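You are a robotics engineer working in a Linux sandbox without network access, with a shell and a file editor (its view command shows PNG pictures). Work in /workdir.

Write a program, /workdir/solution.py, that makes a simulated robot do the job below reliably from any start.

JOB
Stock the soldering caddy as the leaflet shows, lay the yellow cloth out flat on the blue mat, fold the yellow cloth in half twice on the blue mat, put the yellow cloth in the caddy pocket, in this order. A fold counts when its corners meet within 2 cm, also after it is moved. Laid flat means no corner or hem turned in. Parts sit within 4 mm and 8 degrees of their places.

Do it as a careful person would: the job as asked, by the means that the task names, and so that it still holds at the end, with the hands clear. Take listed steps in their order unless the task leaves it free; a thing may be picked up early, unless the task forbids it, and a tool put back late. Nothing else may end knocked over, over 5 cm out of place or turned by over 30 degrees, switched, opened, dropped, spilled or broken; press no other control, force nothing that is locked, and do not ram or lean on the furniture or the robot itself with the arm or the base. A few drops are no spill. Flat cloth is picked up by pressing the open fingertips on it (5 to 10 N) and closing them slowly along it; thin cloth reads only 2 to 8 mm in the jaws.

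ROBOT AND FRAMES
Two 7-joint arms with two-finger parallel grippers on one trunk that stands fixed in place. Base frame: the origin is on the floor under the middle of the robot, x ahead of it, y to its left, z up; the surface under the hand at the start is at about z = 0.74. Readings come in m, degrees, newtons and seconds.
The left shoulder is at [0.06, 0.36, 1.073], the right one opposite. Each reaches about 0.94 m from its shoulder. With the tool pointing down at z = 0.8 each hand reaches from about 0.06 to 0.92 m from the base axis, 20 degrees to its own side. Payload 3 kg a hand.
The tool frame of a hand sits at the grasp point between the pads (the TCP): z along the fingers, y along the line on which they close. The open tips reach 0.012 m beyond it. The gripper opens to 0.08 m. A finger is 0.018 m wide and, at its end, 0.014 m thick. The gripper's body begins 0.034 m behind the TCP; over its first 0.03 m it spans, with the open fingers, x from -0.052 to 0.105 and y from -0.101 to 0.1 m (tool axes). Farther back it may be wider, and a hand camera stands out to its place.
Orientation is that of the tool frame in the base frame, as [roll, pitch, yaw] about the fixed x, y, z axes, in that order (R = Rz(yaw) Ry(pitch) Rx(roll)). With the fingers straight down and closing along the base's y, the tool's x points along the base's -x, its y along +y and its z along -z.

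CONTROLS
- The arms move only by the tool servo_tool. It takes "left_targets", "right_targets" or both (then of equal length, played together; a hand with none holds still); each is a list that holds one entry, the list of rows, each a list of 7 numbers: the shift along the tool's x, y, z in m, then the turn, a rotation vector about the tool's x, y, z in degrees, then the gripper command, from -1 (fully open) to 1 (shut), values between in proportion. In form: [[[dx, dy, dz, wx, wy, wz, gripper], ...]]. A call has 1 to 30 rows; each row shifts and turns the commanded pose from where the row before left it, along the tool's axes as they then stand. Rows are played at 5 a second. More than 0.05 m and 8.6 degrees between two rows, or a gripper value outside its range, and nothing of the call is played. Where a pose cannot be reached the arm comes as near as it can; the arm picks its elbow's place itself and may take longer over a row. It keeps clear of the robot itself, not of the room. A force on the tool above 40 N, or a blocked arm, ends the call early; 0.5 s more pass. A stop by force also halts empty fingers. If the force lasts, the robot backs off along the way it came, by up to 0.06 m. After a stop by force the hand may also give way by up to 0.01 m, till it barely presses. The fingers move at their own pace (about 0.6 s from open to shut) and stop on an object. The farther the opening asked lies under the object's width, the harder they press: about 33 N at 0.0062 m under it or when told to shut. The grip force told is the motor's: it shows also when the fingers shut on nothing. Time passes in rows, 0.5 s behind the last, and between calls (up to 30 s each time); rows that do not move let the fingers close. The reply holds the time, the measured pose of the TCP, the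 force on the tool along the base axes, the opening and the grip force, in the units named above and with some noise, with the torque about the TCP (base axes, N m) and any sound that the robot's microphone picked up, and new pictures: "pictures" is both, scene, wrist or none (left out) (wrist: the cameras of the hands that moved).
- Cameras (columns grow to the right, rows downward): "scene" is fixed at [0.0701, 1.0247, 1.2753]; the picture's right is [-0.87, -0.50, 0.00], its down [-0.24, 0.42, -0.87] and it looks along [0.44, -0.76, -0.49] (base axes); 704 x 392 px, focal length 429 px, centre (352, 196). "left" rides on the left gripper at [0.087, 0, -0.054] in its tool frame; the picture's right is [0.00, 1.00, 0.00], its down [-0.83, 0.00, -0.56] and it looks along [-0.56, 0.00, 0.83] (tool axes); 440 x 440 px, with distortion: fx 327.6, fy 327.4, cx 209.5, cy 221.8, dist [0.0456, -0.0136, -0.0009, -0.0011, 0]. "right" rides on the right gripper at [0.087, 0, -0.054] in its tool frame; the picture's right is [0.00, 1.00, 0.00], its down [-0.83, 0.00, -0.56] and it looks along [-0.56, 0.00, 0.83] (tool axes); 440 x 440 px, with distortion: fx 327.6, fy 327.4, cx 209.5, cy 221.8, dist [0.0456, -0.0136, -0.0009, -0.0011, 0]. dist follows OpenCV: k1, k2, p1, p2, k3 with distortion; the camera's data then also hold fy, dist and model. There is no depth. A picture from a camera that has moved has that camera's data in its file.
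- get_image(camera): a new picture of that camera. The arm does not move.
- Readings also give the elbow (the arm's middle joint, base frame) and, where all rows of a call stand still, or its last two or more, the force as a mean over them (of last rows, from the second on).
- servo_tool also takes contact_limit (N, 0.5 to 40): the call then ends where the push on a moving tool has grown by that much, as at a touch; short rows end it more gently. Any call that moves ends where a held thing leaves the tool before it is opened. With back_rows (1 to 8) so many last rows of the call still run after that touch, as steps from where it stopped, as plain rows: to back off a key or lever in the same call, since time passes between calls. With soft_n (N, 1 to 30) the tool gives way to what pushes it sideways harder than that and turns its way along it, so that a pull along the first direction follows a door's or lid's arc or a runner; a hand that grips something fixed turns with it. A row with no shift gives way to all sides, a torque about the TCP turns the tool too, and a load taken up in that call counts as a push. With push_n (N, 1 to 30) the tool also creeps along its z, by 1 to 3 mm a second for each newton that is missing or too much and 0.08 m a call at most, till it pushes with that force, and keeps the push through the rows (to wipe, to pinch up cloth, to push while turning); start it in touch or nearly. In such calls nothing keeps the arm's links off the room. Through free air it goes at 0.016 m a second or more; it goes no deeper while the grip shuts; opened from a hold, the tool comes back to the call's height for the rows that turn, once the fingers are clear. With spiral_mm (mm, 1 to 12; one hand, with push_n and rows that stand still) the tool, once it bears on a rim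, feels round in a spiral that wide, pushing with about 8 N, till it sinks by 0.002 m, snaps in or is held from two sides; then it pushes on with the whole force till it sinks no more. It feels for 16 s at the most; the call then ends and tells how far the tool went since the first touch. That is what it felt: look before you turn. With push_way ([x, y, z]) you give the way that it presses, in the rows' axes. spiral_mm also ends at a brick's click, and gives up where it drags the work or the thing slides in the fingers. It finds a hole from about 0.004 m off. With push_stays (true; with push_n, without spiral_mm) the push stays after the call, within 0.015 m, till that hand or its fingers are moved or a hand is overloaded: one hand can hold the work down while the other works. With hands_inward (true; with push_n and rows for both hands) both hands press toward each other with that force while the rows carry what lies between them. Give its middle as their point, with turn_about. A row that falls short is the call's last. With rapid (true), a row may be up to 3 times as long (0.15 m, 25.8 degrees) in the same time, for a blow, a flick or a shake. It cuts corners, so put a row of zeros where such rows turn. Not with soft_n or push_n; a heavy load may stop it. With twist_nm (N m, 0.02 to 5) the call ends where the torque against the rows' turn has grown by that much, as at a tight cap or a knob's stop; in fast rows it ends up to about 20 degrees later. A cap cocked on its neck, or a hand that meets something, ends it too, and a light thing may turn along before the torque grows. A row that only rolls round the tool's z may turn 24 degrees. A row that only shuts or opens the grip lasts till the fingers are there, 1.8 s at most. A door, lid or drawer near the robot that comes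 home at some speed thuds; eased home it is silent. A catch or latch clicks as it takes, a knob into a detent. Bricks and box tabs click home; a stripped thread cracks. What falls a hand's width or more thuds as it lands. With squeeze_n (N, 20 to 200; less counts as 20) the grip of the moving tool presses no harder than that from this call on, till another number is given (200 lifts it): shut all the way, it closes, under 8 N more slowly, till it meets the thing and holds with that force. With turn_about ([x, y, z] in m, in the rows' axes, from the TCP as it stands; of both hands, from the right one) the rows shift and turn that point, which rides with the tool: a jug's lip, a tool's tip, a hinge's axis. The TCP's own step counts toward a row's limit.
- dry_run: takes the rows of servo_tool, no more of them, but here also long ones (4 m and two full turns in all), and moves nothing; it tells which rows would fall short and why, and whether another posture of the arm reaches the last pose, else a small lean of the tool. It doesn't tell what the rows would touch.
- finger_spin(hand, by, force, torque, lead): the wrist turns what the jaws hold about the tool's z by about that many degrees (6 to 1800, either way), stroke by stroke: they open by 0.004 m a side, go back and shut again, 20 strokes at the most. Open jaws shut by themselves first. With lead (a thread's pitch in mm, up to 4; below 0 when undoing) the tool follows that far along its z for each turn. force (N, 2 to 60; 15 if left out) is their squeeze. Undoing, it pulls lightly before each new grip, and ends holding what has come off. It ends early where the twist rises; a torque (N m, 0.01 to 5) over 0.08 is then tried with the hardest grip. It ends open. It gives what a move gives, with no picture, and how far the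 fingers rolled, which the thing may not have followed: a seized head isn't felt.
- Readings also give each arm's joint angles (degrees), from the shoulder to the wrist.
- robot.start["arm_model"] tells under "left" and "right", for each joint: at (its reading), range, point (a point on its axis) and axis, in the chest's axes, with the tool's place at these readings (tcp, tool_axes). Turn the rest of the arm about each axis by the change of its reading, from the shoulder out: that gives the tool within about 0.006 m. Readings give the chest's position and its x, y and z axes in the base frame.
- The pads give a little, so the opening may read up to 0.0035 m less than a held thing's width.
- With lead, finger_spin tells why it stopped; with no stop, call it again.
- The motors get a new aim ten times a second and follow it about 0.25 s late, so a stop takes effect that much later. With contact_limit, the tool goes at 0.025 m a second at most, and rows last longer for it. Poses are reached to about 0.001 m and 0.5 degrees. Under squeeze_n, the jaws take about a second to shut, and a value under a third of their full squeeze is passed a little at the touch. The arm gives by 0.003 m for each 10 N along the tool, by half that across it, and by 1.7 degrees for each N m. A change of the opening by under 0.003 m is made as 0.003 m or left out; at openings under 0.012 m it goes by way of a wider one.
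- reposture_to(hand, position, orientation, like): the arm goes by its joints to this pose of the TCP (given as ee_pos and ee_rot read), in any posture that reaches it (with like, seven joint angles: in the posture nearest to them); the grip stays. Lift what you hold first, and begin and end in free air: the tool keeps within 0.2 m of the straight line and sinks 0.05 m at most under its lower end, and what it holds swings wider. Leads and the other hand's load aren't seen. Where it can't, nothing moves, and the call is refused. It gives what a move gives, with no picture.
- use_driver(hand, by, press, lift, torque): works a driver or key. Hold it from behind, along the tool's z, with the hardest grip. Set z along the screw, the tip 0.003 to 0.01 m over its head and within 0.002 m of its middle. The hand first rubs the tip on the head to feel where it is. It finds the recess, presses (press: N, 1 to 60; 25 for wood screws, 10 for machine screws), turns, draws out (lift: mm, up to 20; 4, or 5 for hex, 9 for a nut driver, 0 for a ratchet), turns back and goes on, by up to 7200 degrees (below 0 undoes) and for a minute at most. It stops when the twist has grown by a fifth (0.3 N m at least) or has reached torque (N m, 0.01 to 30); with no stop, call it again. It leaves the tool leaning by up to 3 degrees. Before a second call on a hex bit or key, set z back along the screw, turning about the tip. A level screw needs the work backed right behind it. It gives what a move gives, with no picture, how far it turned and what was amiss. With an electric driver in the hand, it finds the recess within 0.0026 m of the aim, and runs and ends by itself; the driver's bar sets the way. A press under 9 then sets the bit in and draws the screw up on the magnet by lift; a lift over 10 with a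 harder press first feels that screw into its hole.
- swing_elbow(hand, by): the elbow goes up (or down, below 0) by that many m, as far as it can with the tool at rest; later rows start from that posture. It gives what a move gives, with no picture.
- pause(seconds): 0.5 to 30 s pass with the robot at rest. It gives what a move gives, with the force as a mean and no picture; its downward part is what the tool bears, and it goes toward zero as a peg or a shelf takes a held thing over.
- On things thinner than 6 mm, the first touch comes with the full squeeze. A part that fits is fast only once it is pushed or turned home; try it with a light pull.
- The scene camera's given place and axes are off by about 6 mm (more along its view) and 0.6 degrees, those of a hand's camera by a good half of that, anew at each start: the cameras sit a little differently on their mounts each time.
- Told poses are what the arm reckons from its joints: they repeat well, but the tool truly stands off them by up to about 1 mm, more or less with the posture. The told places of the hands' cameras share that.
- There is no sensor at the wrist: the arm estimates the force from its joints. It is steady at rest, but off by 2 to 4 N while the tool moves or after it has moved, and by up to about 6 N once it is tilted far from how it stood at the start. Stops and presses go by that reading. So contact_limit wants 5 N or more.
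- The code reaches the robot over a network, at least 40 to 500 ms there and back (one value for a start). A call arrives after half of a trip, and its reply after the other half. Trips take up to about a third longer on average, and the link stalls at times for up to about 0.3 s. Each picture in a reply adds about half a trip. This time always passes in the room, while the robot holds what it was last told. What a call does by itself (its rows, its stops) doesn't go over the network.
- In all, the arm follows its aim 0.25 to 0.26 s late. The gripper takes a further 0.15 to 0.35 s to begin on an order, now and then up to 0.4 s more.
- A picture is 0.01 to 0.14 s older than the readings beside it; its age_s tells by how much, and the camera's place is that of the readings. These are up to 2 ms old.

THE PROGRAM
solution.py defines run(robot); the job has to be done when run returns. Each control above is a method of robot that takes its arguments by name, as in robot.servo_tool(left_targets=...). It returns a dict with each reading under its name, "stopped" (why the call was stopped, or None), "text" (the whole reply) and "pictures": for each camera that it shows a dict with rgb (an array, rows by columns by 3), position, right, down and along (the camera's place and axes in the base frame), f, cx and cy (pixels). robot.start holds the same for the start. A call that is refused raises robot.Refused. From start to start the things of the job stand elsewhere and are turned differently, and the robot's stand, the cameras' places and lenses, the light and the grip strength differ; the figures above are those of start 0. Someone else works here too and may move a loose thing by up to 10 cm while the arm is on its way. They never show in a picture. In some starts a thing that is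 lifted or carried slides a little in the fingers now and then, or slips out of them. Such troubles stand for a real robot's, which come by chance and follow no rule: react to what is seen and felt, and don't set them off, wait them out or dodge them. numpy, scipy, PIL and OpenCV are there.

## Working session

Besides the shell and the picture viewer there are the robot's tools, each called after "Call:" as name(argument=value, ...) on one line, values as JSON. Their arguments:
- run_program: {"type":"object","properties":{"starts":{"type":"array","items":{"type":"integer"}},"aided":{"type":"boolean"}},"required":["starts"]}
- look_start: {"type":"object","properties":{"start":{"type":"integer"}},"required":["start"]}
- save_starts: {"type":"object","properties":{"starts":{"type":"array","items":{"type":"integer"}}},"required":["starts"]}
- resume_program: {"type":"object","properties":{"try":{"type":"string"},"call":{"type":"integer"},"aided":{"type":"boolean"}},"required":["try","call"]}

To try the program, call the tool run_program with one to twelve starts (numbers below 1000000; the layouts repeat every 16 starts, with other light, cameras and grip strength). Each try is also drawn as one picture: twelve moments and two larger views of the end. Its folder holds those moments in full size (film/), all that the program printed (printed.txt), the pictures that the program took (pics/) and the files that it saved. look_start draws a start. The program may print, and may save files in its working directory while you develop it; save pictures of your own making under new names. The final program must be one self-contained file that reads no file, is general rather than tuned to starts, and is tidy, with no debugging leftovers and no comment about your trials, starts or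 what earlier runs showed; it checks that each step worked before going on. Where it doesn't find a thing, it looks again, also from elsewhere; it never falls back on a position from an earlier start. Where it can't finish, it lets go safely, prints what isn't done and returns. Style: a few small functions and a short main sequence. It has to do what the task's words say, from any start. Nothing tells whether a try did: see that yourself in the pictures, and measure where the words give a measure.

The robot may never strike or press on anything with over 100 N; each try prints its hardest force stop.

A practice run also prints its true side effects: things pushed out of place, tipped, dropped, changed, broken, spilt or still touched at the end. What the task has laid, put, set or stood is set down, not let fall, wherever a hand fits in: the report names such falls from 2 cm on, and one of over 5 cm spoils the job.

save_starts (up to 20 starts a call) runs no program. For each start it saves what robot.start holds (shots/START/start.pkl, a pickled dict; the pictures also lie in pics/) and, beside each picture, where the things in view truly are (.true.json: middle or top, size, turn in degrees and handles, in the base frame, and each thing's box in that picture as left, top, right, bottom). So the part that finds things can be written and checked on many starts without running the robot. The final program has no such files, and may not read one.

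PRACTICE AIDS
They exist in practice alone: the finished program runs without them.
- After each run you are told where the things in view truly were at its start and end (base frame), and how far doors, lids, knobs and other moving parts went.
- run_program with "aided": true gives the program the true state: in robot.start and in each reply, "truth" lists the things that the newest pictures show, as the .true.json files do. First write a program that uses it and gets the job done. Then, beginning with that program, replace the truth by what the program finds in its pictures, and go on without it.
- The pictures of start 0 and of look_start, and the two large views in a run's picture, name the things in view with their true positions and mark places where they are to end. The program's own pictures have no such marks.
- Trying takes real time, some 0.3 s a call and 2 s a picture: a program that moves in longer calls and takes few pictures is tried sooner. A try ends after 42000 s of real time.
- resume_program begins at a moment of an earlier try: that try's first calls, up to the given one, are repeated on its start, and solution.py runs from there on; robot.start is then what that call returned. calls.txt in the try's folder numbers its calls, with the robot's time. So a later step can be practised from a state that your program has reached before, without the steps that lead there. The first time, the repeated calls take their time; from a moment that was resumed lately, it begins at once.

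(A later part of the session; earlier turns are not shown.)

```bash
cd /workdir && cat src/a_core.py src/b_view.py src/c_bench.py exp/dbg.py
```

```text
import itertools

import cv2
import numpy as np
from scipy import ndimage
from scipy.optimize import least_squares
from scipy.spatial.transform import Rotation

HANDS = ("left", "right")
SHOULDER = {"left": np.array([0.06, 0.36, 1.073]), "right": np.array([0.06, -0.36, 1.073])}
LENS = np.array([0.087, 0.0, -0.054])
UP = np.array([0.0, 0.0, 1.0])
DOWN = np.diag([-1.0, 1.0, -1.0])
MAT = 0.74


# ---------------------------------------------------------------- geometry

def unit(v):
    return np.asarray(v, float) / max(np.linalg.norm(v), 1e-12)


def norm(v):
    return np.linalg.norm(v, axis=-1)


def turn(axis, degrees):
    return Rotation.from_rotvec(unit(axis) * degrees, degrees=True).as_matrix()


def heading(v):
    return np.degrees(np.arctan2(v[1], v[0]))


def toward(degrees):
    return np.array([np.cos(np.radians(degrees)), np.sin(np.radians(degrees))])


def across(v):
    """The level vector a quarter turn to the left of v."""
    return np.array([-v[1], v[0]])


def nearest(angle, to, period=360):
    return to + (angle - to + period / 2) % period - period / 2


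def above(xy, height):
    return np.array([xy[0], xy[1], MAT + height])


def tool(yaw=0.0, pitch=0.0):
    """Fingers down and turned by yaw; a pitch above 0 swings the tips to the camera's side."""
    return turn(UP, yaw) @ turn([0, 1, 0], pitch) @ DOWN


def leaned(R, way, degrees):
    """R with the fingertips swung toward a level direction."""
    return turn([way[1], -way[0], 0], degrees) @ R


def easy_yaw(hand, p):
    """The yaw at which the last wrist joint is in the middle of its range."""
    return heading(p[:2] - SHOULDER[hand][:2]) + (-45 if hand == "left" else 45)


def reach_left(hand, p, R=DOWN):
    """How far inside the arm's reach a pose lies (below 0: outside)."""
    wrist = p - 0.21 * R[:, 2] - SHOULDER[hand]
    return min(0.718 - np.hypot(norm(wrist[:2]) - 0.088, wrist[2]), norm(wrist[:2]) - 0.262)


def in_reach(hand, p, R):
    """The pose, leaned as little as the arm needs to get there."""
    out = unit(p[:2] - SHOULDER[hand][:2])
    tries = [leaned(R, out, lean) for lean in sorted(range(-30, 42, 2), key=abs)]
    return p, next((S for S in tries if reach_left(hand, p, S) > 0.004), R)


# ---------------------------------------------------------------- moving

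def split(hand, p, R):
    """A pose as place, lean and yaw, in which straight paths stay clear of the wrist's limits."""
    axis = np.cross(-UP, R[:, 2])
    lean = unit(axis) * np.degrees(np.arctan2(norm(axis), -R[2, 2]))
    flat = Rotation.from_rotvec(-lean, degrees=True).as_matrix() @ R @ DOWN
    return np.r_[p, lean[:2], nearest(heading(flat[:, 0]), easy_yaw(hand, p))]


def join(a):
    return a[:3], Rotation.from_rotvec([a[3], a[4], 0], degrees=True).as_matrix() @ tool(a[5])


class Rig:
    """The robot, moved by poses in the base frame."""

    def __init__(self, robot):
        self.robot, self.now = robot, robot.start
        self.opening = {hand: min(self.width(hand), 0.08) for hand in HANDS}
        self.mount = {hand: np.zeros(6) for hand in HANDS}

    def pose(self, hand):
        angles = self.now[hand + "_ee_rot"]
        return np.array(self.now[hand + "_ee_pos"]), Rotation.from_euler("xyz", angles, degrees=True).as_matrix()

    def width(self, hand):
        return self.now[hand + "_grip_width"]

    def view(self, hand):
        reply = self.robot.get_image(camera=hand)
        note_truth(reply)  #DEV
        return View(reply["pictures"][hand], self.mount[hand])

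    def rows(self, hand, track):
        (p, R), rows = self.pose(hand), []
        for q, S, opening in track:
            spin = Rotation.from_matrix(R.T @ S).as_rotvec(degrees=True)
            rows.append([float(v) for v in (*R.T @ (q - p), *spin, np.clip(1 - opening / 0.04, -1, 1))])
            p, R = q, S
        return [rows]

    def play(self, tracks, **options):
        """Plays one (place, axes, opening) per row and hand; tells why it was stopped, if it was."""
        rows = {hand + "_targets": self.rows(hand, track) for hand, track in tracks.items()}
        self.now = self.robot.servo_tool(**rows, **options)
        self.opening.update({hand: track[-1][2] for hand, track in tracks.items()})
        if self.now["stopped"]: log("  STOP", self.now["t"], self.now["stopped"][:150])  #DEV
        return self.now["stopped"]

    def tracks(self, ways, speed):
        """Rows through each hand's goals (place, axes or None[, opening]), the hands keeping step."""
        at = {h: np.r_[split(h, *self.pose(h)), self.opening[h]] for h in ways}
        tracks = {h: [] for h in ways}
        for goals in zip(*ways.values()):
            to = {h: np.r_[np.r_[g[0], at[h][3:6]] if g[1] is None else split(h, *g[:2]), g[2] if g[2:] else at[h][6]]
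                  for h, g in zip(ways, goals)}
            steps = max(max(norm((to[h] - at[h])[:3]) * 5 / speed, norm((to[h] - at[h])[3:6]) / 7, 1) for h in ways)
            for s, h in itertools.product(np.linspace(0, 1, int(np.ceil(steps)) + 1)[1:], ways):
                a = at[h] + s * (to[h] - at[h])
                tracks[h].append((*join(a), a[6]))
            at = to
        return tracks

    def move(self, ways, speed=0.2, **options):
        """Moves through the goals; tells why it was stopped, if it was."""
        ways = {hand: list(goals) for hand, goals in ways.items()}
        tracks = self.tracks(ways, speed)
        while any(tracks.values()):
            if self.play({h: track[:30] for h, track in tracks.items()}, **options):
                return self.now["stopped"]
            tracks = {h: track[30:] for h, track in tracks.items()}
            if any(tracks.values()) and not all(self.is_at(h, *tracks[h][0][:2], 0.0499, 8.5) for h in tracks):
                back = self.tracks({h: [track[0]] for h, track in tracks.items()}, speed)
                tracks = {h: back[h] + tracks[h][1:] for h in tracks}
                log("  LAG", self.now["t"], len(back[next(iter(back))]))  #DEV

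    def is_at(self, hand, p, R, gap=0.003, degrees=1.5):
        q, S = self.pose(hand)
        return norm(q - p) < gap and np.degrees(Rotation.from_matrix(S.T @ R).magnitude()) < degrees

    def go(self, ways, speed=0.24):
        """Moves through free air and makes up for what fell short; tells whether the hands got there."""
        ends = {h: [track[-1]] for h, track in self.tracks(ways, speed).items()}
        for attempt in range(3):
            if self.move(ends if attempt else ways, speed):
                return False
            if all(self.is_at(h, *ends[h][0][:2]) for h in ends):
                return True
            log("  SHORT", self.now["t"], {h: np.round(split(h, *self.pose(h)) - split(h, *ends[h][0][:2]), 3).tolist() for h in ends})  #DEV
        return False

    def can_reach(self, ways):
        """Whether the arms get through the goals, each other and their own limits counted."""
        tracks = {h: track[(len(track) - 1) % 4::4] for h, track in self.tracks(ways, 0.24).items()}
        try:
            text = self.robot.dry_run(**{h + "_targets": self.rows(h, track[-30:]) for h, track in tracks.items()})["text"]
        except self.robot.Refused as why:
            log("  REFUSED", why)  #DEV
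            return False
        if "every row is in reach" not in text: log("  dry", text[:400].replace("\n", " "))  #DEV
        return "every row is in reach" in text

    def lift(self, hands, height):
        """Takes the hands straight up to at least this height over the mat."""
        self.move({h: [(np.maximum(self.pose(h)[0], [-9, -9, MAT + height]), None)] for h in hands})


# ---------------------------------------------------------------- seeing

class View:
    """A hand camera's picture; mount corrects the camera's told place (shift and turn, in its own axes)."""

    def __init__(self, shot, mount):
        self.rgb, self.shot = shot["rgb"], shot
        told = np.c_[shot["right"], shot["down"], shot["along"]]
        self.R = (Rotation.from_matrix(told) * Rotation.from_rotvec(mount[3:])).as_matrix()
        self.at = shot["position"] + told @ mount[:3]
        self.K = np.array([[shot["f"], 0, shot["cx"]], [0, shot.get("fy", shot["f"]), shot["cy"]], [0, 0, 1]])
        self.dist = np.array(shot.get("dist", np.zeros(5)), float)

    def pixels(self, points):
        c = (points - self.at) @ self.R
        x, y = (np.clip(c[..., i] / np.maximum(c[..., 2], 1e-6), -1.5, 1.5) for i in (0, 1))
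        k1, k2, p1, p2, _ = self.dist
        r2 = x * x + y * y
        gain = 1 + r2 * (k1 + k2 * r2)
        u = x * gain + 2 * p1 * x * y + p2 * (r2 + 2 * x * x)
        v = y * gain + p1 * (r2 + 2 * y * y) + 2 * p2 * x * y
        return np.stack([u * self.K[0, 0] + self.K[0, 2], v * self.K[1, 1] + self.K[1, 2]], -1)

    def rays(self, pixels):
        flat = cv2.undistortPoints(np.array(pixels, float).reshape(-1, 1, 2), self.K, self.dist)[:, 0]
        return np.c_[flat, np.ones(len(flat))] @ self.R.T

    def on_level(self, pixels, z):
        rays = self.rays(pixels)
        return self.at + rays * ((z - self.at[2]) / rays[:, 2:])


def camera_at(place, yaw=0.0, pitch=34.0):
    """The tool pose that puts the hand's camera at a place; at the usual pitch it looks straight down."""
    R = tool(yaw, pitch)
    return place - R @ LENS, R


def channels(view):
    return cv2.GaussianBlur(view.rgb.astype(np.float32), (0, 0), 0.7).transpose(2, 0, 1)


def yellow(view):
    r, g, b = channels(view)
    return (np.minimum(r, g) - b > 0.35 * r + 4) & (g > 0.62 * r) & (r > 0.9 * g)


def blue(view):
    r, g, b = channels(view)
    return (b > 1.15 * r + 3) & (g > r)


class Bench:
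    """Where things stand. corner: the mat's near edge in line with the board's right end."""

    def __init__(self, board):
        self.corner = board + [-0.185, -0.25]
        self.pocket = board + [0.0, -0.129]
        self.obstacles = np.zeros((0, 2))

    def note_obstacles(self, view):
        """Notes what stands on the mat behind the free strip."""
        grid = self.corner + np.mgrid[0.345:0.44:0.005, -0.3:0.1:0.005].reshape(2, -1).T
        free = cv2.morphologyEx((blue(view) | yellow(view)).astype(np.uint8), cv2.MORPH_CLOSE, np.ones((5, 5)))
        u, v = view.pixels(np.c_[grid, np.full(len(grid), MAT)]).T
        self.obstacles = grid[ndimage.map_coordinates(free, [v, u], order=0, cval=1) == 0]

    def room_for_hand(self, p, R):
        if not len(self.obstacles):
            return 0.1
        x, y = ((self.obstacles - p[:2]) @ R[:2, :2]).T
        boxes = ((0, 0.028, 0.102), (0.032, 0.084, 0.02))
        return min(np.maximum(abs(x - middle) - a, abs(y) - b).min() for middle, a, b in boxes) + 0.008

    def room_on_mat(self, xy):
        x, y = xy - self.corner
        return min(x + 0.008, max(-y - 0.006, 0.04 - x, x - 0.33))

    def place_for_cloth(self):
        """The near left corner of the flat cloth and the way from near to far, with the most room for folding."""
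        def room(corner, u):
            v = across(u)
            far, right = corner + u * SIDE, corner - v * SIDE
            grips = [Pinch(h, point, u * s, v * side) for s, row in ((1, far), (-1, corner))
                     for h, point, side in (("left", row - v * INSET, 1), ("right", row - v * (SIDE - INSET), -1))]
            margins = [min(reach_left(g.hand, above(g.start, 0.014)), self.room_for_hand(above(g.start, 0), tool(g.yaw))) for g in grips]
            return min(*margins, self.corner[1] - far[1] - 0.02, right[1] - self.corner[1] + 0.41)
        return max(((self.corner + [0.018, y], toward(a)) for y in np.arange(-0.15, -0.04, 0.01) for a in range(0, 23, 2)),
                   key=lambda lay: room(*lay))


import time as _time, os as _os
_T0=_time.time()
_LOG=open('log.txt','w')
try: START=int(_os.getcwd().split('start')[-1])
except Exception: START=0
VAR=START//16
TRUTH={}
def log(*a):
    print(*[np.round(x,4).tolist() if isinstance(x,(np.ndarray,np.floating,float)) else x for x in a],file=_LOG,flush=True)
def note_truth(reply):
    for t in reply.get('truth') or []: TRUTH[t['name']]=t
def say(rig, tag, hands=HANDS):
    n=rig.now
    log(tag, 't',n['t'], 'real %.0f'%(_time.time()-_T0), *[f"| {h[0]} {n[h+'_ee_pos']} F {n[h+'_ft_force']} w {n[h+'_grip_width']}" for h in hands])
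def cl(tag):
    c=TRUTH.get('yellow cloth')
    if c: log(tag,c['own_corners'],'open',c['lies_open'],'top',c['top_z'],{k:v for k,v in c.items() if k not in ('name','centre','corners','own_corners','lies_open','top_z','box')} or '')
```

```bash
cd /workdir && cat src/e_cloth.py exp/e7.py
```

```text
# ---------------------------------------------------------------- the cloth: its shape

SIDE = 0.295
STEP = 0.002
BITE, GAP, ROLL, PUSH = [(0.06, 0.01, 1.5, 7), (0.09, -0.01, 0, 8), (0.06, -0.01, 0, 8), (0.045, 0.01, 2.2, 7)][VAR % 4]
INSET = 0.018


class Shape:
    """The cloth's outline on the mat, counterclockwise in even steps, with its tips."""

    def __init__(self, points):
        ring = np.r_[points, points[:1]]
        along = np.r_[0, np.cumsum(norm(np.diff(ring, axis=0)))]
        ring = np.stack([np.interp(np.arange(0, along[-1], STEP), along, c) for c in ring.T], 1)
        area = cv2.contourArea(ring.astype(np.float32), oriented=True)
        self.ring = ndimage.gaussian_filter1d(ring if area > 0 else ring[::-1], 0.7, axis=0, mode="wrap")
        self.area, self.middle = abs(area), ring.mean(0)
        back, ahead = (np.roll(self.ring, k, 0) - self.ring for k in (12, -12))
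        angle = (heading(back.T) - heading(ahead.T)) % 360
        self.tips = list(np.nonzero((angle == ndimage.minimum_filter1d(angle, 21, mode="wrap")) & (angle < 140))[0])

    def __getitem__(self, index):
        return self.ring[index % len(self.ring)]

    def between(self, i, j):
        return self[np.arange(i, j + np.sign(j - i), np.sign(j - i))]

    def line(self, i, j):
        """A point of the outline between two indices, and the outward normal there."""
        points = self.between(min(i, j), max(i, j))
        half = len(points) // 2
        return points.mean(0), -across(unit(points[-half:].mean(0) - points[:half].mean(0)))

    def waviness(self, i, j):
        points = self.between(i, j)
        return abs((points - points[0]) @ across(unit(points[-1] - points[0]))).max()

    def corner(self, i):
        """Where the hems at a tip would meet, and how much (0 to 1) the tip looks like a flat corner."""
        (a, m), (b, n) = self.line(i - 28, i - 7), self.line(i + 7, i + 28)
        if abs(m @ n) > 0.8:
            return self[i], 0.0
        meet = np.linalg.solve([m, n], [a @ m, b @ n])
        missing = norm(self.between(i - 8, i + 8) - meet).min()
        wavy = sum(self.waviness(i + 2 * s, i + 55 * s) for s in (-1, 1))
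        return meet, np.exp(-(m @ n / 0.33) ** 2 - (missing / 0.012) ** 2 - (wavy / 0.028) ** 2)

    def rectangle(self, u):
        """The corners near left, far left, far right and near right, u being the way from near to far."""
        ends = [int(np.argmax(self.ring @ (a * u + b * across(u)))) for a, b in ((-1, 1), (1, 1), (1, -1), (-1, -1))]
        return np.array([self.corner(i)[0] for i in ends]), ends

    def is_flat(self, u):
        corners, ends = self.rectangle(u)
        sides = norm(corners - np.roll(corners, 1, 0))
        missing = [norm(self.ring - c).min() for c in corners]
        dents = [self.waviness(i, i + (j - i) % len(self.ring)) if i != j else 1 for i, j in zip(ends, np.roll(ends, 1))]
        log("  flat?", self.area / SIDE ** 2, sides, np.array(missing), np.array(dents))  #DEV
        return self.area > 0.955 * SIDE ** 2 and abs(sides - SIDE).max() < 0.014 and max(missing) < 0.007 and max(dents) < 0.014


def cloth_in(view):
    outlines, _ = cv2.findContours(yellow(view).astype(np.uint8), cv2.RETR_EXTERNAL, cv2.CHAIN_APPROX_NONE)
    points = view.on_level(max(outlines, key=cv2.contourArea)[:, 0], MAT + 0.002)[:, :2]
    return Shape(points)


def look_at_cloth(rig, bench):
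    rig.go({"right": [(*camera_at(above(bench.corner + [0.075, -0.2], 0.47), 0, 10), 0.08)],
            "left": [(above(bench.corner + [0.14, 0.24], 0.3), tool(-60), 0.08)]})
    view = rig.view("right")
    bench.note_obstacles(view)
    cl("state")  #DEV
    return cloth_in(view)


# ---------------------------------------------------------------- the cloth: taking it and laying it

class Pinch:
    """A grip on the cloth's edge: one finger on the mat outside it, the other on the cloth."""

    def __init__(self, hand, point, normal, camera_side):
        self.hand, self.point, self.normal = hand, point, normal
        self.yaw = heading(across(normal) * -np.sign(across(normal) @ camera_side))
        self.start = point - normal * (BITE - GAP) / 2
        self.end = point - normal * BITE

    def pose(self, xy, height):
        return in_reach(self.hand, above(xy, height), leaned(tool(self.yaw), -self.normal, ROLL))

    def margin(self, bench):
        """The least room that the reach, the leaflet, the board and the mat's edge leave to this grip."""
        p, R = above(self.start, 0.014), tool(self.yaw)
        finger = self.point + self.normal * (GAP + 0.014)
        wrist = abs(nearest(self.yaw - easy_yaw(self.hand, p), 0))
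        return min(reach_left(self.hand, p) + 0.01, bench.room_for_hand(p, R), bench.room_on_mat(finger), (150 - wrist) / 1000)


def pinch_up(rig, pinches):
    """Presses the open fingers on the cloth's edge and shuts them toward the inner one."""
    if not rig.go({g.hand: [(*g.pose(g.start, 0.1), BITE + GAP)] for g in pinches}):
        return False
    if rig.move({g.hand: [g.pose(g.start, 0.04), g.pose(g.start, 0.032), g.pose(g.start, 0.024), g.pose(g.start, 0.021)] for g in pinches}):
        return False
    shut = np.r_[np.zeros(4), np.arange(0.007, BITE + GAP - 0.012, 0.007) / (BITE + GAP), 1, 1, 1]
    moved = np.r_[0, 0, shut[:-2]]
    rig.play({g.hand: [(rig.pose(g.hand)[0] + np.r_[g.end - g.start, 0] * m, rig.pose(g.hand)[1], (BITE + GAP) * (1 - s))
                       for s, m in zip(shut, moved)] for g in pinches}, push_n=PUSH, pictures="wrist")
    if any(rig.width(g.hand) > 0.016 for g in pinches):
        rig.play({g.hand: [(*rig.pose(g.hand), 0)] * 3 for g in pinches})
    say(rig, "pinched", [g.hand for g in pinches])  #DEV
    return holds_cloth(rig, [g.hand for g in pinches])


def holds_cloth(rig, hands):
    return all(rig.width(hand) > 0.0009 for hand in hands)


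def let_go(rig, hands, way=np.zeros(2), flipped=False):
    """Opens the fingers so that the hem between them unrolls along the way."""
    say(rig, "let go flipped %s" % flipped, hands)  #DEV
    wide = BITE + GAP
    if flipped:
        steps = [(0, 0, 0.03), (0, 0, 0.03)] + [(s, 0, 0.03) for s in np.arange(0.014, BITE + 0.03, 0.012)]
    else:
        opening = np.linspace(0.02, wide, 6)
        steps = [(s / 2, 0, w) for s, w in zip(np.r_[0, 0, opening], np.r_[opening, wide, wide])]
    steps += [(steps[-1][0], up, steps[-1][2]) for up in (0.02, 0.06, 0.1, 0.14)]
    rig.play({h: [(rig.pose(h)[0] + np.r_[way * s, up], rig.pose(h)[1], opening) for s, up, opening in steps] for h in hands})


def sweep(rig, bench, shape, tried):
    """Lifts the cloth by a tip with one hand and draws it out, so that a corner of it trails."""
    grips = []
    for i in shape.tips or [0]:
        out = shape.line(i - 15, i + 15)[1]
        grip = Pinch("right", shape[i] - out * 0.006, out, -toward(easy_yaw("right", above(shape[i], 0))))
        worth = shape.corner(i)[1] + 8 * norm(shape[i] - shape.middle) - sum(norm(shape[i] - p) < 0.06 for p in tried)
        grips.append((worth + 30 * min(grip.margin(bench), 0), grip))
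    grip = max(grips, key=lambda pair: pair[0])[1]
    log("  sweep", grip.point)  #DEV
    end, way = bench.corner + [0.31, -0.32], unit([1, -1])
    if not pinch_up(rig, [grip]):
        let_go(rig, ["right"])
        return [grip.point]
    R = tool(nearest(grip.yaw + heading(way) - heading(grip.normal), easy_yaw("right", above(end, 0)), 180))
    rig.go({"right": [(above(grip.end, 0.06), None), (above(shape.middle, 0.25), None), in_reach("right", above(end - way * 0.43, 0.38), R)]})
    rig.move({"right": [(above(end - way * 0.04, 0.042), R), (above(end, 0.026), R)]})
    let_go(rig, ["right"], way)
    return [end + way * BITE / 2]


def spread_choices(shape):
    """Pairs of places on the outline to lift the cloth by, each with its worth; the first is a corner."""
    looks = {i: shape.corner(i)[1] for i in shape.tips}
    for i, s in itertools.product(shape.tips, (-1, 1)):
        first = shape.line(i + 3 * s, i + 15 * s)
        for k in range(76, 200):
            j = i + k * s
            length, other = norm(shape[j] - shape[i]), looks.get(j % len(shape.ring))
            if other is not None and -0.04 < length - SIDE < 0.02:
                worth = looks[i] + other + (0.2 + looks[i] * other) * np.exp(-((length - SIDE + 0.005) / 0.02) ** 2)
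                yield worth - 8 * shape.waviness(i, j), True, first, shape.line(j - 15 * s, j - 3 * s)
            elif k % 4 == 0 and 0.17 < length < 0.28 and shape.waviness(j - 14, j + 14) < 0.008:
                worth = 1.5 * looks[i] - 2 * abs(length - 0.21) - 10 * shape.waviness(j - 14, j + 14)
                yield worth - 5 * shape.waviness(i, j), False, first, shape.line(j - 9, j + 9)


def plan_spread(rig, shape, bench, tried):
    """The best two grips that the hands can take, and the hand at the corner."""
    plans = []
    for (worth, whole, *places), hands in itertools.product(spread_choices(shape), (HANDS, HANDS[::-1])):
        apart = places[0][0] - places[1][0]
        grips = {h: Pinch(h, *place, apart * s) for h, place, s in zip(hands, places, (1, -1))}
        line = nearest(heading(grips["left"].point - grips["right"].point), 80)
        if -12 < line < 165 and norm(grips["left"].end - grips["right"].end) > 0.13:
            worth -= abs(line - 70) / 600 + (0.45 if hands[0] == "right" and not whole else 0)
            worth -= sum(0.2 * (norm(g.point - p) < 0.05) for g in grips.values() for p in tried)
            plans.append((worth, whole, grips, "left" if whole else hands[0]))
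    plans = (plan for plan in sorted(plans, key=lambda plan: -plan[0]) if min(g.margin(bench) for g in plan[2].values()) > 0)
    refused = []
    for worth, whole, grips, lead in plans:
        points = np.array([grips[h].point for h in HANDS])
        if len(refused) < 8 and all(abs(points - others).max() > 0.02 for others in refused):
            if rig.can_reach({h: [g.pose(g.start, 0.1), g.pose(g.end, 0.014)] for h, g in grips.items()}):
                log("  plan", worth, whole, lead, points, len(refused))  #DEV
                return worth, whole, grips, lead
            refused.append(points)


def spread(rig, shape, grips, lead, lay, whole):
    """Lifts the cloth with both hands till it hangs free and lays it down from far to near."""
    if not pinch_up(rig, grips.values()):
        let_go(rig, HANDS)
        return [g.point for g in grips.values()]
    corner, u = lay
    left, right = (rig.pose(h)[0][:2] for h in HANDS)
    half, line = norm(left - right) / 2, nearest(heading(left - right), 80)
    taut = max(half, min(half + 0.01, SIDE / 2 - INSET - 0.004)) if whole else half
    end = corner + u * BITE - across(u) * (INSET + taut if lead == "left" else SIDE - INSET - taut)

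    def both(middle, height, angle, half=taut):
        return {h: in_reach(h, above(middle + toward(angle) * half * s, height), tool(grips[h].yaw + angle - line))
                for h, s in zip(HANDS, (1, -1))}

    def carry(path, speed):
        poses = [both(*stage) for stage in path]
        return rig.move({h: [pose[h] for pose in poses] for h in HANDS}, speed)

    start, top, angle = (left + right) / 2, end + u * (0.37 - BITE), heading(u) + 90
    lifted = start + (shape.middle - start) * 0.5
    carry([(start, 0.05, line, half), (lifted, 0.26, line)]
          + [(lifted + (top - lifted) * s, 0.34, line + (angle - line) * s) for s in (0.2, 0.4, 0.6, 0.8, 1)], 0.2)
    say(rig, "hang"); rig.robot.get_image(camera="right")  #DEV
    drop = np.linspace([0.355 - BITE, 0.325 - BITE], [0.035, 0.038], 4)
    carry([(end + u * s, z, angle) for s, z in (*drop, (0, 0.018))], 0.16)
    let_go(rig, HANDS, -u, flipped=grips[lead].normal @ across(toward(line)) < 0)
    return [rig.pose(h)[0][:2] for h in HANDS]


def lay_flat(rig, bench):
    """Works the cloth open step by step; gives its shape once it lies flat where it can be folded."""
    tried = []
    for attempt in range(7):
        shape = look_at_cloth(rig, bench)
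        lay = bench.place_for_cloth()
        if shape.is_flat(lay[1]) or (attempt > 4 and shape.area > 0.92 * SIDE ** 2):
            return shape
        plan = plan_spread(rig, shape, bench, tried) if shape.area > 0.33 * SIDE ** 2 else None
        if plan and plan[0] > -0.2:
            _, whole, grips, lead = plan
            tried = spread(rig, shape, grips, lead, lay if whole else (lay[0] + [0.02, -0.025], lay[1]), whole)
        else:
            tried = sweep(rig, bench, shape, tried)


def fold(rig, pinches, targets, layers):
    """Carries the pinched edge over in an arc and lays it on the target points."""
    if not pinch_up(rig, pinches):
        return let_go(rig, [g.hand for g in pinches])
    ways = {}
    for g, target in zip(pinches, targets):
        start, way = rig.pose(g.hand)[0][:2], unit(target - g.point)
        end = target - way * BITE
        ways[g.hand] = [in_reach(g.hand, above(start + (end - start) * (1 - np.cos(a)) / 2,
                                               0.016 + (0.0025 * layers) * a / np.pi + 0.4 * norm(end - start) * np.sin(a)), tool(g.yaw))
                        for a in np.linspace(0, np.pi, 15)[1:]]
    rig.move(ways, 0.12, pictures='wrist')
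    let_go(rig, list(ways), way, flipped=True)


def fold_twice(rig, bench, shape):
    u = bench.place_for_cloth()[1]
    (near_left, far_left, far_right, near_right), _ = shape.rectangle(u)
    u, v = unit(far_left + far_right - near_left - near_right), unit(far_left - far_right)
    pinches = [Pinch("left", far_left - v * INSET, u, v), Pinch("right", far_right + v * INSET, u, -v)]
    log("  margins", [g.margin(bench) for g in pinches])  #DEV
    w = unit(near_left - near_right)
    fold(rig, pinches, [near_left - w * INSET, near_right + w * INSET], 2)
    shape = look_at_cloth(rig, bench)
    (near_left, far_left, far_right, near_right), _ = shape.rectangle(u)
    log("  once", shape.rectangle(u)[0])  #DEV
    fold(rig, [Pinch("right", (near_right + far_right) / 2, -v, -u)], [(near_left + far_left) / 2], 4)
    shape = look_at_cloth(rig, bench)
    log("  twice", shape.rectangle(u)[0])  #DEV
    return shape, u


def pocket_cloth(rig, bench, shape, u):
    (near_left, far_left, far_right, near_right), _ = shape.rectangle(u)
    grip = Pinch("right", (near_left + far_left) / 2, across(u), -u)
    if not pinch_up(rig, [grip]):
        return let_go(rig, ["right"])
    way = np.array([1.0, 0.0])
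    end, R = bench.pocket - way * (0.07 - BITE), tool(90)
    rig.go({"right": [(above(grip.end - across(u) * 0.02, 0.05), None), (above(shape.middle, 0.18), None), (above(end + way * 0.12, 0.19), R)]}, 0.16)
    rig.move({"right": [(above(end + way * s, z), R) for s, z in ((0.12, 0.15), (0.02, 0.06), (0, 0.042))]}, 0.1)
    steps = [(0, 0, 0.024), (0, 0, 0.024), (0.011, 0, 0.024), (0.024, 0.003, 0.024), (0.03, 0.03, 0.03), (0.03, 0.07, 0.04)]
    rig.play({"right": [(rig.pose("right")[0] + np.r_[-way * s, up], R, opening) for s, up, opening in steps]})
    rig.go({"right": [camera_at(above(bench.pocket - [0.1, 0], 0.35), 0, 15)]})
    rig.view("right")
    cl("pocket")  #DEV


def run(robot):
    rig=Rig(robot); note_truth(robot.start)
    bench=Bench(np.array(TRUTH['caddy board']['centre'][:2]))
    shape=lay_flat(rig,bench)
    log('lay',bench.corner,bench.place_for_cloth()[0]-bench.corner,heading(bench.place_for_cloth()[1]))
    if shape:
        shape,u=fold_twice(rig,bench,shape)
        pocket_cloth(rig,bench,shape,u)
    say(rig,'end')
```

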